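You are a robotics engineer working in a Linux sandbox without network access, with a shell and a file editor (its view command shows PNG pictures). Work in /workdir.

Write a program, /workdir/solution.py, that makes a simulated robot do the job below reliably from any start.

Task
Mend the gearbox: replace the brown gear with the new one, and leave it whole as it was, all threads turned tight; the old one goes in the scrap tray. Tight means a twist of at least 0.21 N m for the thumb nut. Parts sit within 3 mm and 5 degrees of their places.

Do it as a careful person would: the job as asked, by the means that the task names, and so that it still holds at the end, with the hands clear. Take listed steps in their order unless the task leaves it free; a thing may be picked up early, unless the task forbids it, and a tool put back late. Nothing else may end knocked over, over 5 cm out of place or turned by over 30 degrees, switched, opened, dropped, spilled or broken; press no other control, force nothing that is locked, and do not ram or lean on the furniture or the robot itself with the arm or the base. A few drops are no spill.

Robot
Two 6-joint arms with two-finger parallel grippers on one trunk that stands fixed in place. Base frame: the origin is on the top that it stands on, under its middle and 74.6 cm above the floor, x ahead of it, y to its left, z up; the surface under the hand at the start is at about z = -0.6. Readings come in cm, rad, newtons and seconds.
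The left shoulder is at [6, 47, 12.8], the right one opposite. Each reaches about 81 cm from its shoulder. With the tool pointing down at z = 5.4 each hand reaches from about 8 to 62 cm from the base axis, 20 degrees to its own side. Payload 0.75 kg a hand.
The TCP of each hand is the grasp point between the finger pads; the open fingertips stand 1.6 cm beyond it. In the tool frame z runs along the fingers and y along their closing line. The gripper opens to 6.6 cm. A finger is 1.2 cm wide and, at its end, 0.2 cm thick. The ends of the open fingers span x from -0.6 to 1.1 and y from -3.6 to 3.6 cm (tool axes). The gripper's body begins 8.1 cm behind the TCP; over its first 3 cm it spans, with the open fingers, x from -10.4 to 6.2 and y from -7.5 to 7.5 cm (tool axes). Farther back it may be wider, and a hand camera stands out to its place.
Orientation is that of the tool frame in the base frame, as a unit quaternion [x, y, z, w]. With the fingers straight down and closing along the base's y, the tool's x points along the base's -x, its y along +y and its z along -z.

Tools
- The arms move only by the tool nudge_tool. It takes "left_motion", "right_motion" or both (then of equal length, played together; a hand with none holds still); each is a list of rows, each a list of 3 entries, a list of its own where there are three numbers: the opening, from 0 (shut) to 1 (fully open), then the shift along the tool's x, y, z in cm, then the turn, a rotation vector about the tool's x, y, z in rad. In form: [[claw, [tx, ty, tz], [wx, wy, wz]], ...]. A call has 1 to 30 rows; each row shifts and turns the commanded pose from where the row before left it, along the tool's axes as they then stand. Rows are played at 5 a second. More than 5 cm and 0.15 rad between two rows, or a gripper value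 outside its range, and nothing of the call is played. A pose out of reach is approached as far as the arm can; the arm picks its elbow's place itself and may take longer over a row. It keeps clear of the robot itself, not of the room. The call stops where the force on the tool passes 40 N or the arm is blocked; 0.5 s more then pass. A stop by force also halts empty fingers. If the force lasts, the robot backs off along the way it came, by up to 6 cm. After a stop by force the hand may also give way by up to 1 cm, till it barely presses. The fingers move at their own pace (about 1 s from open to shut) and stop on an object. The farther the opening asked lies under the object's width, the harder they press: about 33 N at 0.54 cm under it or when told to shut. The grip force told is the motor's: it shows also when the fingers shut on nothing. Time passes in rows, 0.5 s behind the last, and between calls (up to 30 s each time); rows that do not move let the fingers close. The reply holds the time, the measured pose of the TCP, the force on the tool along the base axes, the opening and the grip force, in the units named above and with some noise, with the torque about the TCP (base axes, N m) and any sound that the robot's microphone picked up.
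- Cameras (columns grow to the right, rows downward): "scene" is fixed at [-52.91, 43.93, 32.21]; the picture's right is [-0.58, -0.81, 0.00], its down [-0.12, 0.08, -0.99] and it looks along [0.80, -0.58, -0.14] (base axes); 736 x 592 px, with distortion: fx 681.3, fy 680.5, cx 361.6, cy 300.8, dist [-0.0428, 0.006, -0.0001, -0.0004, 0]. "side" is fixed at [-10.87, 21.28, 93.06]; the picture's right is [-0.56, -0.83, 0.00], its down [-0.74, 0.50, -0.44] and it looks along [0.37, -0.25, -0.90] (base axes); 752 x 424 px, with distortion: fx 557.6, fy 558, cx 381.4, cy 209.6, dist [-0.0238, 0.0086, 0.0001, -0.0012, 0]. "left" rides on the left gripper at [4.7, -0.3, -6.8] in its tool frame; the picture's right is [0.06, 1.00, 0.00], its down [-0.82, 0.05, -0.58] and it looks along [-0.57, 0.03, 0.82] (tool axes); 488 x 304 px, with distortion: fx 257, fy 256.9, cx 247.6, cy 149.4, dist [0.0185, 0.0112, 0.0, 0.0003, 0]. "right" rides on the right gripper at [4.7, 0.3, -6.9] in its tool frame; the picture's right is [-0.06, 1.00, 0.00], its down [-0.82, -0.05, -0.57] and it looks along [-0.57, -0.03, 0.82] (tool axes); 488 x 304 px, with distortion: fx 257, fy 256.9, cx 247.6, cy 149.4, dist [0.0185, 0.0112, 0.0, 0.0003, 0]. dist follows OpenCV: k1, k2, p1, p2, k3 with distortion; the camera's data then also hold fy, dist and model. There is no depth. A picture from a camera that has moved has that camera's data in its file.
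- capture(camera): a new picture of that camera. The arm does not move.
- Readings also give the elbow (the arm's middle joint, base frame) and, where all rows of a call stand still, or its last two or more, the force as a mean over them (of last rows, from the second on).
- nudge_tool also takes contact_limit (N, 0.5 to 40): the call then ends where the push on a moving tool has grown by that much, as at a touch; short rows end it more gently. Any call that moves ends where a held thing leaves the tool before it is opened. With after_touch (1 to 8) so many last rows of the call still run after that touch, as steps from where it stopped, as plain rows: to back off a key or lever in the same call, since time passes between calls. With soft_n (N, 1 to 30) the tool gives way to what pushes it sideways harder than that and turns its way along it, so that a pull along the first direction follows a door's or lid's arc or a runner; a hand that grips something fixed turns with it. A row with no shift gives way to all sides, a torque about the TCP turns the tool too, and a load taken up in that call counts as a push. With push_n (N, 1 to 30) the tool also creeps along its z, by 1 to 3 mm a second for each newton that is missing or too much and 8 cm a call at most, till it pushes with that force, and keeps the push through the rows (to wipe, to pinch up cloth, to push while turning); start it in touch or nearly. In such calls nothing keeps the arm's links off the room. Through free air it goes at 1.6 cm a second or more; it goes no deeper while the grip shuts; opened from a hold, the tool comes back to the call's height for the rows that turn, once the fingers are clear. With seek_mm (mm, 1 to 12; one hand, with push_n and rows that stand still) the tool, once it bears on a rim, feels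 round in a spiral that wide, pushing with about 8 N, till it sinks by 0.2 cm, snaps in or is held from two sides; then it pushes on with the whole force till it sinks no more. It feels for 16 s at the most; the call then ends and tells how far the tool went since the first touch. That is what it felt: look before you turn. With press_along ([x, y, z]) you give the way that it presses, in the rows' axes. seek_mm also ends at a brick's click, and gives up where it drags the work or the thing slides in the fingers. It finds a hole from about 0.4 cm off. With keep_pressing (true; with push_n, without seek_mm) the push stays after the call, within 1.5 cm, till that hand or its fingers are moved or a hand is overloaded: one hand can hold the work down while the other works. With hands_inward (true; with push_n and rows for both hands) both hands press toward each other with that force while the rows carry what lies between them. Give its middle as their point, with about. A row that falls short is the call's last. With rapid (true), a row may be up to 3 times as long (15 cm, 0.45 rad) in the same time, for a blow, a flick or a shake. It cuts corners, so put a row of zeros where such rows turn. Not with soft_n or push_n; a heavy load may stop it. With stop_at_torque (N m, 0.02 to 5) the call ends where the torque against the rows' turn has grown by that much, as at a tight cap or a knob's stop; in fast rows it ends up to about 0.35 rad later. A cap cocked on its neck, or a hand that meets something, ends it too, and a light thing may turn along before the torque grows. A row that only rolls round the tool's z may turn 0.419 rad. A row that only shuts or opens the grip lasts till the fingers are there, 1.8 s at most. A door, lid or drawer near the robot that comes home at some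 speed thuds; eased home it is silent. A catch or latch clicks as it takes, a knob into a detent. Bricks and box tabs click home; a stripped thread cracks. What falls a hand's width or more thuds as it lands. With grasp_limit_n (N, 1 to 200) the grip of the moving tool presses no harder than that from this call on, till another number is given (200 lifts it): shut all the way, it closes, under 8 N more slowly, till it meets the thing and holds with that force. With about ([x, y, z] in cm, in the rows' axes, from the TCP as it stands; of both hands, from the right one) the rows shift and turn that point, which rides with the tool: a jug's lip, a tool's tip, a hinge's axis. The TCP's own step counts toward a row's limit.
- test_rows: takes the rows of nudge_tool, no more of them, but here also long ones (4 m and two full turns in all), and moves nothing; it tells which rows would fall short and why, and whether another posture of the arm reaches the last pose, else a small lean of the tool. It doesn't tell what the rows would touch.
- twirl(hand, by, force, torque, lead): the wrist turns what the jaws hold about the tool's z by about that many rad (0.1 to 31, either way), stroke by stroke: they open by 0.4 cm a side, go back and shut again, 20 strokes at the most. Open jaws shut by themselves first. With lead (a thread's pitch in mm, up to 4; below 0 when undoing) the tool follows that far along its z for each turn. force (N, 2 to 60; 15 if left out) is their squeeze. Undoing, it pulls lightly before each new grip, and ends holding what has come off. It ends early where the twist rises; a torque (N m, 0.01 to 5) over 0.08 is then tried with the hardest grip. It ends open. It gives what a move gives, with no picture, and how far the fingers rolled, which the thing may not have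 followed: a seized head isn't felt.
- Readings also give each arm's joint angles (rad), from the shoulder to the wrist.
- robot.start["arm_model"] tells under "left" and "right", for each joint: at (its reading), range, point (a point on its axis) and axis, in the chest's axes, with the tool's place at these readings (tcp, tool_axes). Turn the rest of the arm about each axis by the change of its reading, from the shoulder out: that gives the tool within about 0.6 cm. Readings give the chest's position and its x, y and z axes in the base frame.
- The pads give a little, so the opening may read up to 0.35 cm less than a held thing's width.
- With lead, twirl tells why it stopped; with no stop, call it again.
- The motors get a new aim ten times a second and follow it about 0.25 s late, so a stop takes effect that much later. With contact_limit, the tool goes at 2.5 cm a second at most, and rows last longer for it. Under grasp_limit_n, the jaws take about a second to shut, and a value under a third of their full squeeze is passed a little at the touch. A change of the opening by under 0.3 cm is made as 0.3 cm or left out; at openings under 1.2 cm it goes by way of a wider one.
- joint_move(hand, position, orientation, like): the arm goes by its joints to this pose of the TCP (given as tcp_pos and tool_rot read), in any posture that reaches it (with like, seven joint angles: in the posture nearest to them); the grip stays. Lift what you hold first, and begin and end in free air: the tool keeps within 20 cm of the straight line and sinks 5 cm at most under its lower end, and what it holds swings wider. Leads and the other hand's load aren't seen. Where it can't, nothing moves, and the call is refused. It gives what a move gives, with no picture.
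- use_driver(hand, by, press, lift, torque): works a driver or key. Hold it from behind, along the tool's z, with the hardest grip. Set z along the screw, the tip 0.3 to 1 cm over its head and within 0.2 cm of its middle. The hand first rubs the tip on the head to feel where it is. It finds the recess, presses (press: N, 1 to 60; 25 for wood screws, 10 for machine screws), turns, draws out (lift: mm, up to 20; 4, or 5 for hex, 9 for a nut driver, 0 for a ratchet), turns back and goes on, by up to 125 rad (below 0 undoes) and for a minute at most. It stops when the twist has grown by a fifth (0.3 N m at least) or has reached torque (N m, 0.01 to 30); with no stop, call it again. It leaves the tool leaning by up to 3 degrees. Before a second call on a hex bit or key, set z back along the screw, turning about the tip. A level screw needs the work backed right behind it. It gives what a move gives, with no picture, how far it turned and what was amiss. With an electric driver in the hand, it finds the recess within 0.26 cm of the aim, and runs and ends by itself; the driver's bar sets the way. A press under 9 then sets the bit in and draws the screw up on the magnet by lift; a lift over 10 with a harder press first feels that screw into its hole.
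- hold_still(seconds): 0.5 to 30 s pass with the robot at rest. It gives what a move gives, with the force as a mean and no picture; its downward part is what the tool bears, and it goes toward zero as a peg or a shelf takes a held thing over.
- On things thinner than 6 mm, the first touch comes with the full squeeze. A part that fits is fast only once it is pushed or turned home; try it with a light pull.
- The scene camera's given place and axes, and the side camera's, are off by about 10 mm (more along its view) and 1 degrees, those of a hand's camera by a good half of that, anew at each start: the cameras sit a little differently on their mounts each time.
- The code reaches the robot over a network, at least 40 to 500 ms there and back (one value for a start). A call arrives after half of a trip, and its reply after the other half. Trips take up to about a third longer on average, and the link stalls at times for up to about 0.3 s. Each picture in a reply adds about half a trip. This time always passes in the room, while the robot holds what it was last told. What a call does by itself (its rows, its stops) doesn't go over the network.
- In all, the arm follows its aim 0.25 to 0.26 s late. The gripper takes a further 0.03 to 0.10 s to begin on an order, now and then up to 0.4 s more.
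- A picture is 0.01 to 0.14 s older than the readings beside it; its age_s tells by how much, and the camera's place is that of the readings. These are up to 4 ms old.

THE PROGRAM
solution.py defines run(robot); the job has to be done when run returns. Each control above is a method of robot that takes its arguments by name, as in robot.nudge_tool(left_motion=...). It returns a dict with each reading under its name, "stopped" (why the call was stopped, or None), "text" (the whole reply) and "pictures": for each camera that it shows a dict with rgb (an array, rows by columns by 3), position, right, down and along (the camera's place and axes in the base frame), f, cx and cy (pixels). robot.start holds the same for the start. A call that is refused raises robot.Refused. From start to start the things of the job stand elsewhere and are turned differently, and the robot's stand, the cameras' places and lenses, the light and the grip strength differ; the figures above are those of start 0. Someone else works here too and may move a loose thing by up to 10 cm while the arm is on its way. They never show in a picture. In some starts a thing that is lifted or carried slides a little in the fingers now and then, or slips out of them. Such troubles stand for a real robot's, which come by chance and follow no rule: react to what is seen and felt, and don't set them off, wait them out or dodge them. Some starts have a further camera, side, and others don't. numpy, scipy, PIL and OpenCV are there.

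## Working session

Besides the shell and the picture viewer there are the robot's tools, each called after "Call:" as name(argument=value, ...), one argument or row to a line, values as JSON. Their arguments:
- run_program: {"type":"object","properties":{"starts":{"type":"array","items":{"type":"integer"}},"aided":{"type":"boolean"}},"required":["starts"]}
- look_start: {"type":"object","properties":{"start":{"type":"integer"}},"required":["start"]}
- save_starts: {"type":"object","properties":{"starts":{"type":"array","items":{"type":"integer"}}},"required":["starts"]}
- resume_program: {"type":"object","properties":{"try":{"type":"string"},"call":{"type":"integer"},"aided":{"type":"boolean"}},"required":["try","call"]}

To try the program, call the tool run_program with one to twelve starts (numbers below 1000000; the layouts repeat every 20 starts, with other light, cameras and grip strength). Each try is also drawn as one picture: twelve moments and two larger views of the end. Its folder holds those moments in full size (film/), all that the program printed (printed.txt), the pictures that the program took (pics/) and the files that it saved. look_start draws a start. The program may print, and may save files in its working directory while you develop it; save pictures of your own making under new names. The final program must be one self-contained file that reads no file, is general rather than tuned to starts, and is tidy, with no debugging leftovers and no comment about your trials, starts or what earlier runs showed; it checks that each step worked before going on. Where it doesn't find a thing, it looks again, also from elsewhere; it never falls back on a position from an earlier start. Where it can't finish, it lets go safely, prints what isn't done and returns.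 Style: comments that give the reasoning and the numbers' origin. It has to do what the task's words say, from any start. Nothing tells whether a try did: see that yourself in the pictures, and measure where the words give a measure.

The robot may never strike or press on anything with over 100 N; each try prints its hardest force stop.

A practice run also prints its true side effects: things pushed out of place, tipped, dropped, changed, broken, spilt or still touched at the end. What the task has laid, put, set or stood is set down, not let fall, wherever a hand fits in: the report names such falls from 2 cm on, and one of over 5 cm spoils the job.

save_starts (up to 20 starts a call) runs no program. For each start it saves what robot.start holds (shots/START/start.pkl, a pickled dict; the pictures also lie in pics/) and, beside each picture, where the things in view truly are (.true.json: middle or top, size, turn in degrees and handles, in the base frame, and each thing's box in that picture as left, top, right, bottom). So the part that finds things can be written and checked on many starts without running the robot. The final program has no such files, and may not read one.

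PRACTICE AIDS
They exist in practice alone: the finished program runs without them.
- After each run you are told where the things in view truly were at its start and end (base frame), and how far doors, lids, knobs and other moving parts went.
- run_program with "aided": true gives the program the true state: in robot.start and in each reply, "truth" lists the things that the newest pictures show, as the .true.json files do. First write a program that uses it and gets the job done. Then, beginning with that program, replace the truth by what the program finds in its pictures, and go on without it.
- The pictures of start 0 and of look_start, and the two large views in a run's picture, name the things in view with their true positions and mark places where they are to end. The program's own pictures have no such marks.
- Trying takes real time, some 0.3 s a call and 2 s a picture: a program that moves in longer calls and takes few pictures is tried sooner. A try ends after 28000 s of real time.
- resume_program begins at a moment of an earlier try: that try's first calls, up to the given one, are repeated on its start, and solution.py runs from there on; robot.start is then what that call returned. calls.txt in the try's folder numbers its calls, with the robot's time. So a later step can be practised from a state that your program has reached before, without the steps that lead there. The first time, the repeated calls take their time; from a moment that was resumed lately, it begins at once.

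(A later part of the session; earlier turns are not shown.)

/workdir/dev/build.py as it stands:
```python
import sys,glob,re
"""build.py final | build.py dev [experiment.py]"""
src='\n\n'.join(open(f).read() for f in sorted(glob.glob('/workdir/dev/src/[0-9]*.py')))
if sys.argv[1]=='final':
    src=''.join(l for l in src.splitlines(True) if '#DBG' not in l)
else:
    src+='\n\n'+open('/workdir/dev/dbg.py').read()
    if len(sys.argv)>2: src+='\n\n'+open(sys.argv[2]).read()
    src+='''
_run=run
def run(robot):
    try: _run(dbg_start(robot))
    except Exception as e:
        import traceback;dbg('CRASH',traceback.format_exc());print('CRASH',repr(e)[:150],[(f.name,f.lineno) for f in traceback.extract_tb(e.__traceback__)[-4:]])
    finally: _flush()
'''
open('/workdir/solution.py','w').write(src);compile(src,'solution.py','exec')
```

```bash
cd /workdir/dev/src; cat 60_moves.py
```

```text
# ----------------------------------------------------------------------------
# Getting about and looking around
# ----------------------------------------------------------------------------

class Scout(Cell):
    """Moves the hands through free air, and finds the things of the job."""

    HIGH = 31.0  # of a TCP whose fingers pass over everything, the 27 cm leaflet too
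    # Lookouts at that height, in the base frame and for the left arm.
    NEAR = (20, 8), (32, 14), (30, 28), (10, 22)
    BETWEEN = (12, 10), (27, 12), (20, 22)
    FAR = (42, 25), (25, 48), (-8, 22), (-24, 22)

    def __init__(self, robot):
        super().__init__(robot)
        self.away = set()  # the arms that wait at their own side

    def room(self, arm, joints, opening, without=(), loaded=True):
        """The clearance of each corner of a hand, and of what it carries, in a posture."""
        balls = hand_points(opening)
        if arm.load and loaded:
            balls = np.r_[balls, np.pad(carry(arm.load.local, arm.load.skin), ((0, 0), (0, 1)))]
        points = carry(arm.true_tool(joints, self.state), balls[:, :3])
        # The controller guards the stand by where it takes the hand to be.
        guarded = STAND.distance(carry(arm.chain.forward(joints)[0], balls[:, :3])) - arm.berth
        return np.min([self.clearance(points, without), points[:, 2] + 0.3, guarded], 0) - balls[:, 3]

    def route(self, arm, goal):
        """The lowest way to a pose that keeps 1.5 cm clear, or as much as its ends do.

        It runs straight in the joint angles, so it stays within reach and the wrist
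        turns the way that its limits allow.
        """
        opening, last = max(arm.width, arm.opening), arm.posture(goal)
        if last is None:
            raise Trouble("the %s arm does not reach there" % arm.side)
        needed = min(1.5, *(self.room(arm, end, opening).min() - 0.2 for end in (arm.joints, last)))
        for detour in (False, True):
            for height in (0, 6, 8, 10, 12, 14, 17, 21, 26, self.HIGH):
                corners = [raised(end, max(0, height - end[2, 3])) for end in (arm.tool, goal)]
                if detour:
                    corners.insert(1, inv(self.work) @ upright(19, 20 * arm.outward, max(height, 10)) @ DOWN)
                postures = [joints for joints in (arm.joints, *map(arm.posture, corners), last) if joints is not None]
                way = [joints for a, b in zip(postures, postures[1:])  # about one to the centimetre
                       for joints in np.linspace(a, b, int(abs((b - a) * (35, 35, 25, 10, 10, 9)).max()) + 2)[1:]]
                if all(self.room(arm, joints, opening).min() > needed for joints in way):
                    return [arm.true_tool(joints, self.state) for joints in way]
        raise Trouble("there is no free way for the %s arm" % arm.side)

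    def go(self, arm, goal):
        """Only one arm is over the work at a time."""
        for other in self.arms:
            if other is not arm:
                self.withdraw(other)
        self.away.discard(arm)
        arm.move(self.route(arm, goal), 2.0 if arm.load else 3.0, rest=2)

    def withdraw(self, arm):
        if arm not in self.away:
            arm.move(self.route(arm, inv(self.work) @ upright(21, 37 * arm.outward, self.HIGH) @ DOWN))
            self.away.add(arm)

    def go_to_see(self, arm, target, height, yaw, slant=0.0):
        """Aim a hand's camera at a spot, from above it or else from nearer the arm's own side.

        With slant, the hand stands back by so much for a more oblique view.
        """
        arm.opening = 0 if arm.load else arm.OPEN
        target = np.array([*target[:2], 1.0])
        homeward = unit(carry(inv(self.work), (20, 40 * arm.outward, 0)) - target)
        for turn, back in lattice((0, 0.6, -0.6, 1.5, -1.5), np.arange(0, 33, 4)):
            position = target + back * homeward - slant * upright(yaw=yaw + turn)[:3, 0]
            position[2] = height
            # 20 degrees off the tool's axis the view passes just beyond the fingertips.
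            distance = norm(target - position)
            tool = upright(*position, yaw + turn) @ DOWN
            sight = unit(tool[:3, :3] @ (4.7 - (distance + 6.8) * np.tan(20 * DEG), 0, distance))
            lean = np.cross(sight, unit(target - position))
            tool = nudged(tool, np.r_[0, 0, 0, unit(lean) * np.arcsin(norm(lean))])
            joints = arm.posture(tool) if sight @ unit(target - position) > 0.6 else None
            if joints is not None and self.room(arm, joints, arm.OPEN).min() > 2.5:
                self.go(arm, tool)
                return True
        return False

    def overview(self, arm, spots):
        """Pictures of an arm's half of the table, from above all that stands on it."""
        arm.opening = 0 if arm.load else arm.OPEN
        views = []
        for x, y in spots:
            for lean in (20, 10, 0, -10):  # the camera looks as steeply down as the wrist allows
                tool = inv(self.work) @ pose((x, y * arm.outward, self.HIGH), (0, lean * DEG, 0)) @ DOWN
                if arm.posture(tool) is not None:
                    self.go(arm, tool)
                    views.append(self.look(arm) if self.parts else self.snap(arm))
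                    break
        return views

    def learn_afresh(self, view, taught):
        """A filter step from a picture of the whole gearbox, however rough the state is."""
        self.fade_play(view.arm, view.joints)
        view.camera = self.camera_of(view, self.state)
        score, guess = (np.inf, np.eye(4)) if view.arm in taught else spot_gearbox(view)
        dbg("spot", view.n, score, show(guess))  #DBG
        if score > 30 and self.learn_arm(view, [self.wheel, self.bar, *self.nuts], [np.eye(4), guess]):
            taught.append(view.arm)

    def learn_mounts(self, views):
        """Begin the filter anew, from the cameras' seats."""
        self.doubt = self.FIRST_DOUBT.copy()
        for arm in self.arms:
            self.state[arm.mount] = 0
            if not self.learn_mount(arm, views):
                raise Trouble("the %s camera does not show its fingers" % arm.side)
        for view in views:
            view.camera = self.camera_of(view, self.state)

    def find_gearbox(self):
        views = []
        for spots in (self.NEAR, self.BETWEEN):
            for arm in self.arms:
                views += self.overview(arm, spots)
            self.learn_mounts(views)
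            spotted = sorted(((*spot_gearbox(view), view) for view in views), key=lambda item: -item[0])
            score, guess, _ = spotted[0]
            if score > 30:
                self.state[:4] = *guess[:2, 3], -0.5, yaw_of(guess)
                self.parts = [self.plate, self.wheel, *self.nuts, self.bar, self.old, self.new,
                              self.pinion, self.large, self.tray, self.leaflet]
                return [view for _, _, view in spotted]
        raise Trouble("the gearbox is not in sight")

    def survey(self):
        """Find the gearbox, learn the arms' errors from it, then find the other things."""
        for arm in self.arms:  # back and up leads away from the leaflet's face
            arm.move([upright(21, y, self.HIGH) @ DOWN for y in (arm.reading[1, 3], 37 * arm.outward)])
            self.away.add(arm)
        wide, close, taught = self.find_gearbox(), [], []
        for view in wide:
            self.learn_afresh(view, taught)
        self.find_leaflet(wide)
        # Views at unlike headings tell the wrist's errors from the camera's.
        for arm in self.arms[::-1]:
            end = np.sign(carry(inv(self.work), arm.chain.points[0])[0])
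            for x, height, heading in ((2, 19, 0), (5, 15, -90), (5, 15, 60)):
                if self.go_to_see(arm, (x * end, 0), height, heading * arm.outward * DEG - self.state[3]):
                    close.append(self.snap(arm))
                    self.learn_afresh(close[-1], taught)
        # The first steps were linearised far from the truth, so weigh all pictures anew.
        views, taught = close + wide, []
        self.learn_mounts(views)
        for view in views:
            self.learn_afresh(view, taught)
        if min(taught.count(arm) for arm in self.arms) < 2:
            raise Trouble("the gearbox does not look as expected")
        for arm in self.arms:
            self.fade_play(arm, arm.joints)
        self.find_leaflet(views)
        dbg_survey(self, views)  #DBG
        for part in (self.new, self.tray):
            self.find(part, views)

    def find_leaflet(self, views):
        mosaic = Mosaic(self, views, (0, 0), 50, 0.3, [self.leaflet])
        score, place = mosaic.white_edge(-np.pi / 2 - self.state[3])
        dbg("leaflet", score, show(place), true_leaflet())  #DBG
        self.leaflet.local = place if score > 0.1 else None

    def own_mask(self, view, part):
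        """The pixels of a part's colour, less those of other things that have it."""
        colour = part.shape.materials[0]
        unlike = [other for other in self.parts if other is part
                  or (colour not in other.shape.materials and other is not self.leaflet)]
        return view.mask(colour) & (view.covered(self.bodies(view, without=unlike)[0]) < 0.5)

    def candidates(self, part, views, middle, radius):
        """Places within radius of the middle where the pictures may show a part, best first."""
        found = []
        if part in (self.tray, self.bar):
            # Half length, half width and height of the top; the bar may be on edge or on the gearbox.
            tops = [(6.35, 4.85, 2.4)] if part is self.tray else [(12.2, 0.5, 2.6), (12.2, 0.5, 3.6)] + [
                (12.2, 1.3, height) for height in range(1, 9 if radius < 20 else 3)]
            for half_x, half_y, height in tops:
                under = [part] if height < 3 else set(self.parts) - {self.tray, self.leaflet}
                score, place = Mosaic(self, views, middle, radius + half_x, height, under).rectangle(half_x, half_y)
                if score > 0.3:
                    found.append((-score, raised(place, height)))
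            dbg("rectangle", part.name, *[(round(-s, 2), show(p)) for s, p in sorted(found, key=lambda i: i[0])[:1]], true_of(part, np.r_[middle, 0]))  #DBG
        else:
            size = part.shape.high[0]
            found = [(-disc, upright(*spot)) for view in views
                     for disc, spot in blobs(view, self.own_mask(view, part), part.middle[2], 0.6, 1.5 * size)
                     if norm(spot - middle) < radius]
        places = []
        for _, place in sorted(found, key=lambda item: item[0]):
            if all(norm((place - other)[:2, 3]) > 3 for other in places):
                places.append(place)
        return places[:4]

    def guesses(self, part, views, place):
        """Rough poses for every way in which a part may lie near a place."""
        if part is self.bar:
            return [raised(top, -0.5 - 0.8 * abs(np.sin(roll))) @ upright(yaw=yaw) @ pose(turn=(0, pitch, 0))
                    @ pose(turn=(roll, 0, 0)) @ pose(-part.middle)
                    for top in [place] + self.candidates(part, views, place[:2, 3], 6)[:1]
                    for yaw, pitch, roll in lattice((0, 180), (-8, 0, 8), range(-30, 121, 30)) * DEG]
        # Its middle is where all the views show its colour.
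        across = np.arange(-3, 3.1, 0.25)
        points = lattice(across, across, np.arange(0.75, 10, 0.25)) + (*place[:2, 3], 0)
        scores = 1 - 0.02 * points[:, 2]
        for view in views:
            blur = 0.6 * part.shape.high[0] * view.focal[0] / norm((view.camera - place)[:3, 3])
            mask = cv2.GaussianBlur(self.own_mask(view, part).astype(np.float32), (0, 0), blur)
            scores = scores * (0.1 + view.sample(mask, view.pixels_of([points]))[0])
        return [upright(*points[scores.argmax()], yaw) @ pose(turn=(0, tilt, 0)) @ pose(-part.middle)
                for tilt, yaw in lattice(range(0, 181, 30), range(0, 360, 30)) * DEG]

    def recognize(self, part, views, guesses):
        """Find the pose that all views agree on, halving the guesses at each; gives whether there is one."""
        for round_, (shift, tilt) in enumerate(((0.5, 0.15), (0.3, 0.07), (0.25, 0.04))):
            beam = [(0.0, [], guess) for guess in guesses]
            for view in views:
                tried = []
                for score, fits, guess in beam:
                    fit, place = self.match(view, part, guess, shift, shift / 2, tilt)
                    moved = np.r_[(place - guess)[:3, 2] / tilt, (place - guess)[:3] @ (*part.middle, 1) / shift]
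                    score += np.log(1 + fit.merit * (0.5 + fit.holes)) - 0.1 * moved @ moved
                    tried.append((score, fits + [fit], place))
                beam = sorted(tried, key=lambda item: -item[0])[:max(len(tried) // 2, 4)]
            guesses = [place for _, _, place in beam[:6]]
            if round_ == 0 and part is not self.bar:
                guesses = [spin for place in guesses for spin in part.spins(place)]
        _, fits, place = beam[0]
        skin = carry(place, np.r_[part.skin, part.shape.vertices])
        support = min(skin[:, 2].min(), self.clearance(skin, [part]).min())
        dbg("recognize", part.name, *["%.0f/%.2f/%.1f" % (f.hits, f.share, f.holes) for f in fits], "support %.1f" % support, showp(part, place), "true", true_of(part, place[:3, 3]))  #DBG
        there = sum(fit.hits > 14 and fit.share > 0.55 for fit in fits) > 1 and abs(support) < 0.8
        if there:
            part.place = place
        return there

    def look_round(self, place, height, slant, count):
        """Up to so many pictures of a place, from unlike sides."""
        nearer = self.arms[::1 if (self.work @ place)[1, 3] > 0 else -1]
        views = []
        for arm in [arm for arm in nearer if arm.load] or nearer:  # no needless carrying
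            for heading in (0, -110, 110):
                if len(views) < count and self.go_to_see(
                        arm, place[:2, 3], height, heading * arm.outward * DEG - self.state[3], slant):
                    views.append(self.look(arm))
        return views

    def confirm(self, part, place):
        """Look closely at a place; gives whether the part is there."""
        if part is self.tray:
            places = self.candidates(part, self.look_round(place, 17, 0, 2), place[:2, 3], 6)
            part.local = places[0] if places else part.local
            return bool(places)
        views = self.look_round(place, 13, 6, 3)
        return len(views) > 1 and self.recognize(part, views, self.guesses(part, views, place))

    def search(self, part, views):
        """Places to try: those in the given pictures, round where the part was, then ever farther off."""
        if views:
            yield from self.candidates(part, views, (0, 0), 45)
        if part.local is not None:
            last = levelled(part.place)
            if part is self.tray:
                yield last
            yield from self.candidates(part, self.look_round(last, 22, 0, 2), last[:2, 3], 16)
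            yield last
        for spots in (self.NEAR, self.FAR, self.BETWEEN):
            yield from self.candidates(part, [view for arm in self.arms for view in self.overview(arm, spots)], (0, 0), 55)

    def find(self, part, views=()):
        if not any(self.confirm(part, place) for place in self.search(part, views)):
            raise Trouble("the %s is not in sight" % part.name)
```

```bash
cd /workdir/dev/src; cat 70_hands.py
```

```text
# ----------------------------------------------------------------------------
# Taking, setting down, fitting and screwing
# ----------------------------------------------------------------------------

class Fitter(Scout):
    """The steps in which a hand touches something."""

    # The task asks for 0.21 N m and the reading is good to about 0.05; the fingers
    # slip round a nut at about 0.6.
    TIGHT, TIGHT_ENOUGH = 0.36, 0.27

    @staticmethod
    def grasp(part, place, turn):
        """The tool's pose for holding a part at a place, turned against it."""
        return place @ upright(z=part.grip_height + TIP, yaw=turn) @ DOWN @ upright(-PAD)

    @staticmethod
    def lift_for(part, place):
        """How far a part has to rise from a place to be free."""
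        on_pin = norm((place - part.seat)[:2, 3]) < 1
        return max(part.entry - place[2, 3], 0) + 1.7 if on_pin else 2.5

    def effort(self, arm, part, tool, width, lift=2.5):
        """How awkward it is to open a hand round a part in this pose; infinite if it can't be done."""
        above = arm.posture(raised(tool, lift + 1.5))
        joints = None if above is None else arm.posture(tool)
        if joints is None:
            return np.inf
        room = self.room(arm, joints, arm.wider(width), [part], loaded=False)
        if room.min() < 0:
            return np.inf
        cramped = np.maximum(3 * hand_points(0)[:, 3] - room, 0).max()
        stretched = max(1.0 - above[2], 0) + max(abs(joints[5]) - 2.5, 0)
        return cramped + 3 * stretched

    def strain(self, arm, part, place, turn):
        """The same for the usual grip. The camera should face the plate, whose outline guides the hand."""
        tool = self.grasp(part, place, turn)
        facing = -tool[:2, 0] @ unit((0.1, 0) - place[:2, 3]) * min(norm(place[:2, 3]) / 5, 1)
        across = tool[1, 0] ** 2 * (norm(place[:2, 3]) < 5)
        return self.effort(arm, part, tool, part.grip_width, self.lift_for(part, place)) + 0.4 * (1 - facing + across)

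    def easiest(self, arm, part, *places):
        """The least strain of one grip on a part at all these places, and its turn."""
        turns = [0, np.pi] if part is self.bar else (np.arange(8) + 0.5 * (part in self.nuts)) * np.pi / 4
        return min((sum(self.strain(arm, part, place, turn) for place in places), turn) for turn in turns)

    @staticmethod
    def resting(part):
        """A part's pose without what are only errors of sight: a small tilt, or a fallen part's hovering."""
        if tilt_of(part.place) < 5 * DEG:
            return levelled(part.place)
        low = part.lowest(part.place)
        return raised(part.place, -low if low < 0.6 else 0)

    def take(self, arm, part, turn):
        """Close the fingers on a part, looking at it on the way down."""
        heading = yaw_of(part.place) + turn
        above = part.shape.high[2] - part.grip_height
        arm.opening = arm.wider(part.grip_width)
        self.go(arm, raised(self.grasp(part, self.resting(part), turn), above + 2.5))
        if not self.locate(self.look(arm), part, 0.5, 0.25, 0.03, any_yaw=part.period < 1):
            raise Trouble("the %s is not where it was" % part.name)
        if part in (self.old, self.new):
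            turn = heading - yaw_of(part.place)
        for height, within in ((2.2, 0.15), (0, 0.08)):
            goal = raised(self.grasp(part, self.resting(part), turn), height)
            arm.move(goal, 0.5, contact_limit=25)
            arm.settle(goal, within, 0.12 + height / 10, 4)
            if norm((goal - arm.tool)[:3, 3]) > 0.4:
                raise Trouble("the hand does not get to the %s" % part.name)
            if height and not self.locate(self.look(arm), part, 0.2, 0.15, 0.03):
                raise Trouble("the %s is not where it was" % part.name)
        self.shut(arm, part)
        self.check_load(arm)

    def shut(self, arm, part):
        arm.grip(0)
        dbg_state(arm, part, "shut")  #DBG
        if abs(arm.width - part.grip_width) > 0.3:
            raise Trouble("the fingers did not close on the %s" % part.name)
        part.pass_to(arm)

    def check_load(self, arm):
        """See how the part sits in the fingers; it may have slid."""
        part, view = arm.load, self.look(arm)
        if not (self.locate(view, part, 0.15, 0.15, 0.04, need=0.7)
                or self.locate(view, part, 0.4, 0.5, 0.15, any_yaw=part.period < 1, need=0.5)):
            raise Trouble("the %s does not sit well in the fingers" % part.name)

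    def lift(self, arm):
        part = arm.load
        goal = raised(arm.tool, self.lift_for(part, part.place))
        for _ in range(3):
            arm.move(goal, 0.35, contact_limit=25)
            dbg_state(arm, part, "lifted")  #DBG
            if goal[2, 3] - arm.tool[2, 3] < 0.8:
                return
        raise Trouble("the %s does not come free" % part.name)

    def lower(self, arm, target, shakes=0):
        """Press the held part down to its target; gives whether it got there.

        The arm is a spring of about 20 N/cm, so aiming at most 0.7 cm below where the
        part is bounds the push. Where the part sticks, it by turns feels round for
        its pin and is twisted, ever more widely, till teeth or flats find each other.
        """
        part, stalls = arm.load, 0
        for _ in range(30):
            left = part.place[2, 3] - target[2, 3]
            aim = raised(target, max(left - (0.5 if stalls else 0.7), -0.4 if shakes else -0.25))
            if shakes and stalls % 2 and left > 0.3:
                arm.seek()
            else:
                twist = min(stalls, shakes) * min(0.13 / part.shape.high[0], 3 * DEG)
                way = [aim @ upright(yaw=twist * share) for share in (0, 0.5, -0.5, 1, -1, 0)]
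                arm.move([place @ inv(part.local) for place in way], 0.2, turn=twist / 3 + 0.01, free=False)
            dbg_state(arm, part, "lower %d" % stalls)  #DBG
            now = part.place[2, 3] - target[2, 3]
            if now < 0.1 or (now < 0.28 and left - now < 0.1):
                return True
            stalls = stalls + 1 if left - now < 0.2 else 0
            if stalls > max(shakes, 1):
                return not shakes and now < 0.6
        return False

    def leave(self, arm):
        """Ease the push, open, and draw the fingers back."""
        part = arm.load
        arm.move(raised(arm.tool, 0.06))
        arm.release()
        arm.move(arm.tool @ upright(z=part.grip_height - part.shape.high[2] - 2), 0.8)

    def let_go(self, arm):
        part = arm.load
        self.leave(arm)
        view = self.look(arm)
        if not any(self.locate(view, part, shift, 0.3, 0.04, any_yaw=part.period < 1) for shift in (0.2, 0.6)):
            raise Trouble("the %s did not stay where it was put" % part.name)

    def set_down(self, arm, target):
        part = arm.load
        self.go(arm, raised(target, 2.0) @ inv(part.local))
        self.check_load(arm)
        arm.move(raised(target, 0.8) @ inv(part.local), 0.4)
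        if not self.lower(arm, target):
            raise Trouble("the %s met something on its way down" % part.name)
        self.let_go(arm)

    def line_up(self, arm, target):
        """Bring the held part to just above its pin, to about half a millimetre."""
        part = arm.load
        over = raised(target, part.entry - target[2, 3])
        self.go(arm, raised(over, 1.7) @ inv(part.local))
        for attempt in range(5):
            self.check_load(arm)
            arm.settle(raised(over, 0.35) @ inv(part.local), 0.05, 0.2, 5)
            dbg_state(arm, part, "lined up")  #DBG
            if attempt and norm((part.place - target)[:2, 3]) < 0.1 + 0.05 * attempt:
                return
        raise Trouble("the %s does not get over its place" % part.name)

    def fit(self, arm, target):
        part = arm.load
        # The pinion's teeth do not tell if it has turned by a whole one, and its square with it.
        for teeth in (0, 0, 1, -1):
            turned = target @ upright(yaw=teeth * self.pinion.period * (part is self.wheel))
            self.line_up(arm, turned)
            seated = self.lower(arm, turned, shakes=4)
            self.check_load(arm)
            if seated and part.near_seat(0.35):
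                return
            self.lift(arm)
        raise Trouble("the %s does not go home" % part.name)

    def sweep(self, arm, nut):
        """The least and the greatest heading between which a hand can turn a nut.

        Both lie an odd sixteenth of a turn from the nut's axes: there the opening
        reads least and the grip is firmest.
        """
        runs, last = [[]], np.inf
        for heading in yaw_of(nut.place) + (np.arange(16) + 0.5) * np.pi / 4:
            if max(self.strain(arm, nut, nut.seat, heading + more) for more in (-0.15, 0.15)) == np.inf:
                runs.append([])
                continue
            roll = arm.posture(self.grasp(nut, nut.seat, heading))[5]
            if abs(roll - last) > 1.5:  # the wrist's stop lies between
                runs.append([])
            runs[-1].append(heading)
            last = roll
        headings = max(runs, key=len)[:7]
        if len(headings) < 2:
            raise Trouble("there is no room to turn the thumb nut")
        return headings[0], headings[-1]

    def swing(self, arm, nut, first, last, rise=0.0, **options):
        """Turn the hand round a stud; if it holds the nut, follow the thread."""
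        low = nut.place[2, 3] + rise
        high = low + (last - first) / (2 * np.pi) * PITCH * (arm.load is nut)
        count = int(abs(last - first) / 0.1) + 2
        hold = inv(nut.local) if arm.load else self.grasp(nut, np.eye(4), 0)
        way = [upright(*nut.seat[:2, 3], height, heading - yaw_of(hold)) @ hold
               for heading, height in np.linspace((first, low), (last, high), count)]
        stopped = arm.move(way, free=not arm.load, **options)
        if not arm.load:
            arm.settle(way[-1], 0.12, 0.12, 4)
        return stopped

    def regrip(self, arm, nut, first, last):
        arm.release()
        self.swing(arm, nut, first, last)
        self.shut(arm, nut)

    def pull(self, arm, nut):
        """Whether a nut follows a pull of some 15 N; on its thread it gives 1 mm at most.

        The last bit of thread may let go only as the pull eases, so both are checked.
        """
        tool = arm.tool
        for by, enough in ((0.8, 0.3), (0, 0.17)):
            arm.move(raised(tool, by), 0.25, free=False, rest=2)
            dbg_state(arm, nut, "pull")  #DBG
            if arm.tool[2, 3] - tool[2, 3] > enough:
                return True
        return False

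    def unscrew(self, arm, nut):
        """Ends with the nut in the fingers, off its thread."""
        least, most = self.sweep(arm, nut)
        self.take(arm, nut, least - yaw_of(nut.place))
        for _ in range(int(10 * 2 * np.pi / (most - least))):  # the stud has 8 turns at most
            self.swing(arm, nut, least, most)
            self.check_load(arm)
            if nut.place[2, 3] > NUT_REST - 0.25 and self.pull(arm, nut):
                return
            self.regrip(arm, nut, most, least)
        raise Trouble("the thumb nut does not come off")

    def start_thread(self, arm, nut):
        """Turn the held nut on its stud under a light push, till a pull does not lift it."""
        for attempt in range(4):
            least, most = self.sweep(arm, nut)
            target = nut.seat @ upright(z=NUT_REST - NUT_Z, yaw=most + yaw_of(nut.place) - yaw_of(arm.tool))
            self.line_up(arm, target)
            arm.move(raised(target, -0.2) @ inv(nut.local), 0.2, free=False)
            dbg_state(arm, nut, "on stud")  #DBG
            if attempt or (nut.place[2, 3] > NUT_REST + 0.1 and norm((nut.place - target)[:2, 3]) > 0.09):
                arm.seek(width=4)
                dbg_state(arm, nut, "sought")  #DBG
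            self.swing(arm, nut, most, least, rise=-0.3)
            self.check_load(arm)
            if nut.near_seat(0.95) and not self.pull(arm, nut):
                return
            self.lift(arm)
        raise Trouble("the thumb nut's thread does not take")

    def run_down(self, arm, nut):
        """Turn a started nut down and tighten it; gives the twist that it reached."""
        least, most = self.sweep(arm, nut)
        # The wrist's angle tells on which side of its stop the hand is.
        heading = least + arm.posture(self.grasp(nut, nut.seat, least))[5] - arm.joints[5]
        heading += wrap(yaw_of(arm.tool) - heading)
        # The wrist's own friction shows in the torque; the free turns tell how much.
        friction, twists, gently, turned = [0.1], [0.0], True, 0.0
        while turned < 10 * 2 * np.pi:
            if heading < least + 0.05:
                self.regrip(arm, nut, heading, most)
                self.check_load(arm)
                heading, gently = most, True
            # Once the nut bears, 4 degrees add about 0.06 N m.
            step, before = min(4 * DEG if gently else np.pi / 2, heading - least), yaw_of(arm.tool)
            stopped = self.swing(arm, nut, heading, heading - step, **({} if gently else {"stop_at_torque": 0.13}))
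            step = wrap(before - yaw_of(arm.tool)) if stopped else step
            heading, turned = heading - step, turned + max(step, 0.1)
            twists.append(arm.torque[2] - np.median(friction))
            dbg_state(arm, nut, "twist %.2f" % twists[-1])  #DBG
            gently = stopped or twists[-1] > 0.1
            if step > 0.5 and not gently:
                friction.append(arm.torque[2])
            # Two readings running, so that it is no stray one. A weak grip may slip before
            # TIGHT; then many readings have to show enough.
            enough = [twist for twist in twists if twist > self.TIGHT_ENOUGH]
            if min(twists[-2:]) > self.TIGHT or len(enough) > 12:
                return np.mean(sorted(enough)[-2:])
        raise Trouble("the thumb nut does not get tight")
```

```bash
cd /workdir/dev/src; cat 75_rescue.py 80_job.py; cat ../dbg.py
```

```text
# ----------------------------------------------------------------------------
# Parts that have fallen
# ----------------------------------------------------------------------------

class Rescuer(Fitter):
    """Stands a part up: the hand takes it leaning one way and sets it down leaning the other."""

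    def free_spot(self, part, arms, turn=None, wanted=4):
        """A bare place on the table near the part, where all these arms can handle it.

        It is wanted so many cm clear; turn is the first arm's grip on the bar.
        """
        marks = np.arange(-40.0, 41)
        spots = lattice(marks, marks, (0,))
        space = np.min([self.clearance(spots + (0, 0, height), [part]) for height in (0.2, 1.0, 2.2)], 0)
        outer = carry(self.work, spots)
        space = np.minimum(space, outer[:, 0] + 2)  # the table may end just behind the mast
        reaches = {arm: norm((outer - arm.chain.points[0])[:, :2], axis=1) for arm in self.arms}
        farthest = np.max([reaches[arm] for arm in arms], 0)
        costs = norm((spots - part.place[:3, 3])[:, :2], axis=1) + 2 * np.maximum(farthest - 48, 0)
        # The narrow strip that both arms reach is kept for passing parts across.
        shared = np.clip(58 - np.max(list(reaches.values()), 0), 0, 6) * 3 * (len(arms) == 1)
        half_length, half_width = part.shape.high[:2]
        options = []
        for yaw in np.arange(-90, 91, 15) * DEG if part is self.bar else (0,):
            line = np.linspace(-1, 1, 13)[:, None] * (half_length - half_width) * (np.cos(yaw), np.sin(yaw))
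            under = (spots[:, None, :2] + line - marks[0]).transpose(2, 0, 1)
            gaps, blocks = (ndimage.map_coordinates(values.reshape(len(marks), -1), under, order=1)
                            for values in (space - half_width, shared))
            total = costs + 6 * np.maximum(wanted - gaps.min(1), 0) + blocks.max(1) + 3 * abs(yaw)
            options += [(total[k], *spots[k], yaw) for k in np.flatnonzero((gaps.min(1) > 1.2) & (farthest < 55))]
        for _, *spot in sorted(options)[:400:4]:
            place = upright(*spot)
            if part is self.bar and turn is not None and self.strain(arms[0], part, place, turn) > 3:
                continue
            if all(self.easiest(arm, part, place)[0] < 3 for arm in arms):
                return place
        raise Trouble("there is no free spot for the %s" % part.name)

    def rough_effort(self, arm, part, tool, width):
        """A leaning hand comes close to the table, with its camera or a fingertip's corner."""
        balls = hand_points(arm.wider(width))
        low = (carry(tool, balls[:, :3])[:, 2] - balls[:, 3]).min()
        return self.effort(arm, part, tool, width) if low > 0.1 and width < arm.OPEN - 0.9 else np.inf

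    def rough_grips(self, part):
        """The drawback, tool pose and width of each grip on a part that lies anyhow."""
        place = self.resting(part)
        tilt = tilt_of(place)
        toward = np.cross(place[:3, 0], (0, 0, 1)) if part is self.bar else place[:3, 2]
        count = 12 if np.sin(tilt) < 0.15 and part is not self.bar else 1
        for sector, quarter, lean, up in lattice(range(count), range(4), np.arange(-42, 50, 7) * DEG, (0, 0.4, 0.8)):
            heading = np.arctan2(toward[1], toward[0]) + sector * 30 * DEG
            tool = (upright(*carry(place, (0, 0, part.waist)) + (0, 0, up), heading) @ pose(turn=(0, lean, 0))
                    @ upright(z=TIP - 0.45, yaw=quarter * np.pi / 2) @ DOWN @ upright(-PAD))
            across = carry(inv(tool) @ place, part.shape.vertices)[:, 1]
            # Across its waist a round part can be turned up by twice the lean. Across
            # its faces, like the bar, it can only be tipped.
            if quarter % 2:
                drawback = 8 + 3 * np.ptp(across) + 3 * abs(lean)
            else:
                drawback = 8 * abs(lean - min(tilt / 2, 49 * DEG))
            yield drawback + 3 * up, tool @ upright(y=(across.min() + across.max()) / 2), np.ptp(across)

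    def grab(self, part):
        """Lift a part however it lies; gives the arm."""
        best = (np.inf,)
        for drawback, tool, width in sorted(self.rough_grips(part), key=lambda grip: grip[0]):
            for arm in self.arms if drawback < best[0] else ():
                total = drawback + self.rough_effort(arm, part, tool, width)
                if total < best[0] and arm.posture(tool @ upright(z=-4.5)) is not None:
                    best = (total, arm, tool, width)
        if best[0] == np.inf:
            raise Trouble("no hand gets at the %s" % part.name)
        _, arm, tool, width = best
        dbg("grab", part.name, arm.side, best[0], show(tool), width)  #DBG
        arm.opening = arm.wider(width)
        self.go(arm, tool @ upright(z=-4.5))
        for back in (2, 0):
            before = carry(self.resting(part), part.middle)
            self.locate(self.look(arm), part, 0.4, 0.2, 0.04)
            tool = pose(carry(self.resting(part), part.middle) - before) @ tool
            arm.move(tool @ upright(z=-back), 0.5, contact_limit=25)
            arm.settle(tool @ upright(z=-back), 0.15, 0.15, 3)
        arm.grip(0)
        dbg_state(arm, part, "grabbed")  #DBG
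        if arm.width < 0.6:
            raise Trouble("the fingers did not close on the %s" % part.name)
        part.pass_to(arm)
        self.lift(arm)
        self.locate(self.look(arm), part, 0.3, 0.3, 0.1)
        return arm

    def lay_down(self, arm):
        """Set the held part on a free spot, as near upright as the hand can turn it."""
        part = arm.load
        spot = self.free_spot(part, [arm], wanted=8)
        options = []
        for axis in np.eye(3)[:2][abs(arm.tool[2, :2]) < 0.1 + abs(arm.tool[2, :2]).min()]:  # the level ones
            for angle, yaw in lattice(range(-91, 92, 7), range(0, 360, 180 if part is self.bar else 30)) * DEG:
                turned = pose(turn=turn_of(arm.tool @ pose(turn=axis * angle) @ part.local))
                place = spot @ upright(yaw=yaw - np.arctan2(turned[1, 0], turned[0, 0])) @ turned @ pose(-part.middle)
                options.append((12 * tilt_of(place), raised(place, -part.lowest(place))))
        best = (np.inf, None)
        for drawback, place in sorted(options, key=lambda option: option[0]):
            if drawback < best[0]:
                tool = place @ inv(part.local)
                total = drawback + self.rough_effort(arm, part, tool, arm.width)
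                if tilt_of(place) > 45 * DEG:  # the next grip will lean the other way
                    opposite = spot @ upright(yaw=np.pi) @ inv(spot) @ tool
                    total += min(self.rough_effort(arm, part, opposite, arm.width), 5)
                best = min(best, (total, place), key=lambda option: option[0])
        total, place = best
        if place is None:
            raise Trouble("there is no way to set the %s down" % part.name)
        dbg("lay", part.name, total, showp(part, place), "tool", show(place @ inv(part.local)))  #DBG
        self.go(arm, raised(place, 2.5) @ inv(part.local))
        arm.move(raised(place, 0.8) @ inv(part.local), 0.4)
        self.lower(arm, place)
        self.leave(arm)

    def stand_up(self, part):
        """See to it that a part can be taken with the usual grip. Upside down, it needs two goes."""
        for _ in range(5):
            if tilt_of(part.place) < 15 * DEG and any(
                    self.easiest(arm, part, self.resting(part))[0] < np.inf for arm in self.arms):
                return
            self.lay_down(self.grab(part))
            self.find(part)
        raise Trouble("the %s cannot be stood up" % part.name)
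# ----------------------------------------------------------------------------
# The job
# ----------------------------------------------------------------------------

class Job(Rescuer):
    """Decides which hand brings each part where, and tries again after trouble."""

    def best_heading(self, arm, target, period):
        """Of the targets that are as good as this one, the easiest for the present grip."""
        part = arm.load
        turn = yaw_of(arm.tool) - yaw_of(part.place)
        return min((target @ upright(yaw=yaw) for yaw in np.arange(0, 2 * np.pi - 0.01, period)),
                   key=lambda place: self.strain(arm, part, place, turn)
                   + 0.1 * abs(wrap(yaw_of(place) - yaw_of(part.place))))

    def plan(self, part, target):
        """The arm and grip for a part, and the arms that must reach a stop on the table, if any."""
        source, options, givers = self.resting(part), [], []
        for arm in self.arms:
            strain, turn = self.easiest(arm, part, source)
            options.append((strain + 100 * (target is not None), turn, arm, target is None))
            if target is not None:
                giving = self.easiest(arm, part, target)[0]
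                givers.append((giving, arm))
                # A gear or nut fits at any heading, so its two ends do not depend on each other.
                both = (strain + giving, turn) if part.period < 1 else self.easiest(arm, part, source, target)
                options.append((*both, arm, True))
        strain, turn, arm, direct = min(options, key=lambda option: option[0])
        giving, giver = min(givers, key=lambda option: option[0], default=(0, arm))
        dbg("plan", part.name, arm.side, strain, turn / DEG, direct)  #DBG
        if strain + giving == np.inf:
            raise Trouble("no hand reaches the %s or its place" % part.name)
        return arm, turn, [] if direct and target is not None else [arm] + [giver] * (giver is not arm)

    def put_aside(self, arm, spot):
        self.set_down(arm, spot if arm.load is self.bar else self.best_heading(arm, spot, np.pi / 6))

    def pick_up(self, arm, part, turn):
        if part in self.nuts and part.near_seat(1.0):
            self.unscrew(arm, part)
        else:
            self.take(arm, part, turn)
        self.lift(arm)

    def fetch(self, part, target):
        """Get a part into a hand that reaches the target, by way of the table if need be."""
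        for _ in range(3):
            arm, turn, stop = self.plan(part, target)
            spot = self.free_spot(part, stop, turn) if stop else None
            self.pick_up(arm, part, turn)
            if not stop:
                return arm
            self.put_aside(arm, spot)
        raise Trouble("the %s cannot be passed across" % part.name)

    def remove(self, part):
        if self.clearance(carry(part.place, part.skin), [part]).min() > 1.5:
            return  # an earlier attempt has left it on the table
        arm, turn, stop = self.plan(part, None)
        spot = self.free_spot(part, stop, turn)
        self.pick_up(arm, part, turn)
        self.put_aside(arm, spot)

    def in_tray(self, part):
        middle = carry(inv(self.tray.place) @ part.place, part.middle)
        return (abs(middle[:2]) < (5.0, 3.5)).all() and part.lowest(part.place) < TRAY_FLOOR + 0.7

    def scrap(self, part):
        self.find(self.tray)
        if not self.in_tray(part):
            arm = self.fetch(part, raised(self.tray.place, TRAY_FLOOR))
            self.find(self.tray)  # it may have been moved meanwhile
            self.put_aside(arm, raised(self.tray.place, TRAY_FLOOR))
            self.find(self.tray)
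        if not self.in_tray(part):
            raise Trouble("the %s is not in the tray" % part.name)

    def read_teeth(self):
        """See how the pinion and the large gear stand: the new gear and the wheel must match."""
        arm = min(self.arms, key=lambda arm: self.easiest(arm, self.new, self.new.seat)[0])
        for gear in (self.pinion, self.large):
            for heading in (0, 60, -60):
                gear.place = gear.seat
                if (self.go_to_see(arm, gear.seat[:2, 3], 12, heading * DEG - self.state[3])
                        and self.locate(self.look(arm), gear, 0.08, 0.1, 0.01, any_yaw=True)):
                    break
            else:
                raise Trouble("the %s is not in its place" % gear.name)
        pinion, large = (wrap(yaw_of(gear.place), gear.period) for gear in (self.pinion, self.large))
        phase = np.angle(np.exp(-1j * pinion * PINION_TEETH) + np.exp(-1j * large * LARGE_TEETH))
        self.new.seat = upright(GEAR_X, 0, GEAR_Z, phase / GEAR_TEETH)
        self.wheel.seat = upright(PINION_X, 0, WHEEL_Z, pinion)

    def refit(self, part):
        if part in (self.new, self.bar):
            self.read_teeth()
        arm = self.fetch(part, part.seat)
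        self.fit(arm, self.best_heading(arm, part.seat, part.period))
        if part is self.wheel:
            # Back to how it stood. Swings that die away also centre the shaft in the wheel's play.
            level = upright(*part.place[:3, 3])
            arm.move([level @ upright(yaw=yaw * DEG) @ inv(part.local) for yaw in (7, -6, 5, -4, 3, -2, 0)],
                     turn=2.5 * DEG, free=False)
        self.let_go(arm)
        if not part.near_seat(0.3) or tilt_of(part.place) > 4 * DEG:
            raise Trouble("the %s does not sit in its place" % part.name)

    def tighten(self, nut):
        if nut.near_seat(0.5):
            arm, turn, _ = self.plan(nut, None)
            self.take(arm, nut, turn)
        else:
            arm = self.fetch(nut, nut.seat)
            self.start_thread(arm, nut)
        twist = self.run_down(arm, nut)
        self.let_go(arm)
        if not nut.near_seat(0.3):
            raise Trouble("the thumb nut is tight before it is down")
        print("thumb nut tightened to %.2f N m" % twist)

    def comes_free(self, arm):
        """Lift the held part, unless it is home or on its thread; gives whether it came."""
        if arm.load.near_seat(0.9 if arm.load in self.nuts else 0.35):
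            return False
        try:
            self.lift(arm)
        except Trouble:
            return False
        return True

    def free_hands(self):
        """Set down what is loose in a hand, let go of what is fast, and rise from the work."""
        for arm in self.arms:
            if arm.load and self.comes_free(arm):
                self.lay_down(arm)
            elif arm.load:
                self.leave(arm)
            elif self.room(arm, arm.joints, arm.OPEN).min() < 1.5:
                arm.grip(min(arm.width + 1.0, arm.OPEN))
                arm.move(raised(arm.tool, max(12 - arm.tool[2, 3], 0)), 0.8)

    def persist(self, step, part):
        """Do a step; after trouble, free the hands, see where the part is and begin it anew."""
        for attempt in range(7):
            try:
                if attempt:
                    checkpoint(self, self, "t%d" % self.robot.n)  #DBG
                    self.free_hands()
                    self.find(part)
                    if not (part is self.old and self.in_tray(part)):
                        self.stand_up(part)
                return step(part)
            except Trouble as trouble:
                dbg("TROUBLE", trouble, true_of(part))  #DBG
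                print("trying again:", trouble)
        raise Trouble("too much trouble with the %s" % part.name)

    def mend(self):
        steps = [(self.remove, part) for part in (self.wheel, *self.nuts, self.bar)]
        steps += [(self.scrap, self.old), (self.refit, self.new), (self.refit, self.bar)]
        steps += [(self.tighten, nut) for nut in self.nuts[::-1]] + [(self.refit, self.wheel)]
        steps = steps[getattr(self, "done", 0):]  #DBG
        for step, part in steps:
            checkpoint(self, self, "s%d" % getattr(self, "done", 0))  #DBG
            dbg("STEP", step.__name__, part.name)  #DBG
            self.persist(step, part)
            self.done = getattr(self, "done", 0) + 1  #DBG


def run(robot):
    job = Job(robot)
    try:
        job.survey()
        job.mend()
        print("done")
    except Trouble as trouble:
        print("not done:", trouble)
    for arm in job.arms:
        job.withdraw(arm)
# development-only logging, appended to the program by build.py
import sys as _sys; _sys.path.insert(0,'/workdir/dev')
from rec import Rec
import pickle as _pickle, atexit as _atexit
np.set_printoptions(precision=2,suppress=True,linewidth=220)
_D=dict(robot=None,f=None,view=None,cell=None)
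def dbg(*a):
    if _D['f'] is None: _D['f']=open('out.txt','w')
    print(f"[{_D['robot'].n if _D['robot'] else 0}]",*[round(float(x),3) if isinstance(x,(float,np.floating)) else x for x in a],file=_D['f'],flush=True)
_KNOWN=('_tcp_pos','_tool_rot','_wrist_force','_torque','_grip_width','_grasp_force','_joint angles','_elbow','z of','mean force')
def dbg_reply(name,r):
    e={k:v for k,v in r.items() if not k.endswith(_KNOWN) and k not in('text','time','chest position','chest axes','truth','pictures') and v is not None}
    if e: dbg('REPLY',name,r.get('time'),e)
def _flush():
    v=_D['view']
    if v is None: return
    s=1.6;im=cv2.resize(np.clip(v.rgb*100,0,255).astype(np.uint8),None,fx=s,fy=s,interpolation=cv2.INTER_CUBIC)
    for o in getattr(v,'drawn',[]):
        for p,w,d in zip(o.pixels,o.weights,o.offsets):
            x,y=np.round((p+.5)*s-.5).astype(int);im[y:y+2,x:x+2]=(0,255,0) if w>0 and abs(d)<1 else (255,0,255)
    cv2.imwrite('v%04d.jpg'%v.n,im[...,::-1],[cv2.IMWRITE_JPEG_QUALITY,92]);_D['view']=None
def dbg_view(v):
    _flush();v.n=_D['robot'].n;_D['view']=v
def true_of(part,near=None):
    rb=_D['robot'];G=_D.get('G')
    if not rb.truth or G is None: return None
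    c=[t for t in rb.truth if t['name'].endswith(part.name)]
    if not c: return None
    P=[carry(inv(G),t['centre']) for t in c];near=part.place[:3,3] if near is None else near
    i=int(np.argmin([norm(p[:2]-near[:2]) for p in P]));t=c[i]
    return np.r_[P[i][:2],t['foot_top_z'][0]-G[2,3],wrap(t['yaw']*DEG-yaw_of(G))/DEG,t['tilt']]
def show(T): return np.r_[T[:3,3],yaw_of(T)/DEG,min(tilt_of(T),np.pi-tilt_of(T))/DEG]
def showp(part,T):
    return np.r_[carry(T,(0,0,part.shape.high[2]/2))[:2] if tilt_of(T)>0.15 else T[:2,3],T[2,3],yaw_of(T)/DEG,tilt_of(T)/DEG]
def dbg_located(cell,view,part,fit,place):
    view.__dict__.setdefault('drawn',[]).append(fit.outline)
    extra=('inhand',show(DOWN@inv(part.holder.tool)@place)) if part.holder else ()
    dbg('locate',part.name,'hits %.0f share %.2f %.1f'%(fit.hits,fit.share,fit.holes),showp(part,place),'true',true_of(part,place[:3,3]),*extra)
def dbg_start(robot):
    robot=Rec(robot);_D['robot']=robot
    import os,json,glob
    from truth import truth
    s=int(os.getcwd().split('start')[-1].split('_')[0]);_D['start']=s
    T=robot.start.get('truth') if robot.start.get('time')==0 else None
    if not T or len([t for t in T if t['name']=='thumb nut'])<2: T=truth(s%20)
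    _D['T0']=T
    n=sorted([np.array(t['centre']) for t in T if t['name']=='thumb nut'],key=lambda c:-c[1]);u=n[1]-n[0];yaw=np.arctan2(u[1],u[0])
    X={'brass pinion':(-5.5,4.05),'large gear':(4.6,2.6),'brown gear':(-1.45,2.6),'bridge bar':(0,4.45)}
    c=np.mean([(n[0]+n[1])/2-(0,0,5.8)]*2+[np.array(t['centre'])-carry(upright(yaw=yaw),(X[t['name']][0],0,X[t['name']][1])) for t in T if t['name'] in X],0)
    _D['G']=upright(*c,yaw)
    return robot
def dbg_state(arm,part=None,tag=''):
    dbg('STATE',tag,arm.side,'tool',show(arm.tool),'w',arm.width,arm.squeeze,'F',arm.force,'T',arm.torque,'lag',(arm.lag*1e3).round(),*(('part',show(part.place),'true',true_of(part)) if part else ()))
def checkpoint(obj,cell,name):
    rb=cell.robot;cell.robot=None
    import copyreg,io
    class P(_pickle.Pickler):
        def persistent_id(s,o):
            if isinstance(o,type) and globals().get(o.__name__) is o and o.__module__ not in('builtins',): return o.__name__
            if isinstance(o,Shape):
                for k,v in globals().items():
                    if v is o: return k
    with open(f'cp_{name}.pkl','wb') as f: P(f).dump((obj,cell,rb.n))
    cell.robot=rb;dbg('CHECKPOINT',name)
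def restore(robot,run,name):
    import glob
    class U(_pickle.Unpickler):
        def persistent_load(s,k): return globals()[k]
    obj,cell,n=U(open(glob.glob(f"/workdir/runs/{run:03d}_start{_D['start']}/cp_{name}.pkl")[0],'rb')).load()
    cell.robot=robot;robot.n=n
    return obj
def true0(name):
    T=[t for t in _D['T0']+_D.get('seen',[]) if t['name']==name]
    if not T: return None
    t=T[-1];q=carry(inv(_D['G']),t['centre']);return upright(q[0],q[1],0,t['yaw']*DEG-yaw_of(_D['G']))
def true_leaflet():
    T=true0('leaflet');return None if T is None else show(T@upright(y=-9.65))
def dbg_survey(c,views):
    dbg('work',show(c.work),'true',show(_D['G']))
    _D['views']=views
def dbg_joints(arm,before,commands,free):
    with open('joints.pkl','ab') as f: _pickle.dump((_D['robot'].n,arm.side,before[0],before[1],np.array(commands),arm.joints,free,arm.chain.forward(arm.joints)[1],arm.force),f)
```

```bash
cd /workdir; cat o.sh c.sh; ./o.sh 40 20 | awk -F'[][]' '$2>=405 && $2<=470' | grep -v -e learn -e settle | cut -c1-200 | head -30; cat dev/r1.py; cat dev/drops.py
```

```text
#!/bin/bash
# o.sh run [start]: compact log
cat runs/$(printf %03d $1)_start${2:-*}/out.txt | sed 's/lag \[[^]]*\]//; s/  */ /g; s/\[ /[/g; s/ \]/]/g' | cut -c1-200
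#!/bin/bash
# very compact log
./o.sh $1 $2 | grep -v -e learn -e spot -e "{.stops so far" | sed 's/ w \([0-9.]*\) [0-9.]* F/ w\1 F/; s/STATE //; s/ \(left\|right\) tool \[[^]]*\]//; s/locate //; s/hits //; s/share //; s/inhand/ih/; s/REPLY nudge_tool//; s/; the commanded.*//' | cut -c1-170
[407] STATE shut right tool [8.22 -10.52 2.79 105.18 0.19] w 2.08 32.8 F [-0.2 4. 0.4] T [0.07 0.06 0.04] part [8.25 -10.9 -0.07 60.29 0.3] true [8.3 -10.83 -0.02 60.35 0.]
[408] locate brown gear hits 135 share 0.85 1.0 [8.32 -10.83 -0.04 59.94 0.4] true [8.3 -10.83 -0.02 60.35 0.] inhand [-0.31 -0.01 -2.81 -45.24 0.54]
[409] STATE lifted right tool [8.38 -10.53 5.12 105.16 0.4] w 2.08 32.9 F [0.9 -0.2 -2.6] T [0. -0.01 0.1] part [8.48 -10.84 2.31 59.92 0.54] true [8.4 -10.83 2.38 60.35 0.]
[412] REPLY nudge_tool 1025.6 {'heard': 'thud'}
[412] INJECT brown gear [23.82 3.95 13.99 76.68 8.62]
[412] TROUBLE the brown gear slipped out of the fingers [23.29 3.69 0.38 58.35 0.]
[412] CHECKPOINT t412
[425] recognize brown gear 4/0.30/1.0 8/0.46/1.0 10/0.54/1.0 support -0.8 [23.88 3.77 1.81 157.33 150.71] true [23.29 3.69 0.38 58.35 0.]
[432] recognize brown gear 9/0.57/1.0 2/0.25/1.0 4/0.33/1.0 support -0.8 [23.19 3.57 1.82 95.26 152.04] true [23.29 3.69 0.38 58.35 0.]
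[457] recognize brown gear 2/0.12/1.0 5/0.30/1.0 8/0.37/1.0 support -2.3 [23.34 3.29 0.42 -94.56 89.5] true [23.29 3.69 0.38 58.35 0.]
import sys,time
exec(open('/workdir/dev/off.py').read());exec(open('/workdir/dev/drops.py').read())
last=[]
def dbg(*a): last.append(a)
if __name__=='__main__':
  rng=np.random.default_rng(0)
  for key,c,part,at,wide,views,t in drops(name=sys.argv[1]):
    if key[0]==31 and ('nut' in part.name or 'bar' in part.name): continue
    t0=time.time();C=c.candidates(part,[wide],at[:2,3],19);d=[round(norm(p[:2,3]-t[:2]),1) for p in C]
    P=C[int(np.argmin(d))] if C and min(d)<3 else upright(*t[:2]+rng.normal(0,.7,2))
    ok=c.recognize(part,views,c.guesses(part,views,P));a=last[-1]
    e=a[-3]-t
    if len(sys.argv)>2 or not ok or norm(e[:2])>.3 or abs(e[4])>4 or not d or d[0]>2:
      print(key,'cands',*d,ok,*a[2:-3],'err',e[:2],'z %.1f yaw %.0f/%.0f tilt %.0f/%.0f'%(a[-3][2],a[-3][3],t[3],a[-3][4],t[4]),'%.0fs'%(time.time()-t0),flush=True)
def drops(runs=(38,),name=''):
    for r in runs:
      for d in sorted(glob.glob(f'/workdir/runs/{r:03d}_start*')):
        s=int(d.split('start')[-1]);_D['start']=s
        class R: n=0;truth=None
        _D['robot']=R
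        for k in range(1,30):
            if not os.path.exists(f'{d}/cp_d{k}.pkl'): break
            c,part,at,wide,views,t=restore(R,r,f'd{k}')
            if name in part.name and t is not None: yield (s,k),c,part,at,wide,views,t
```

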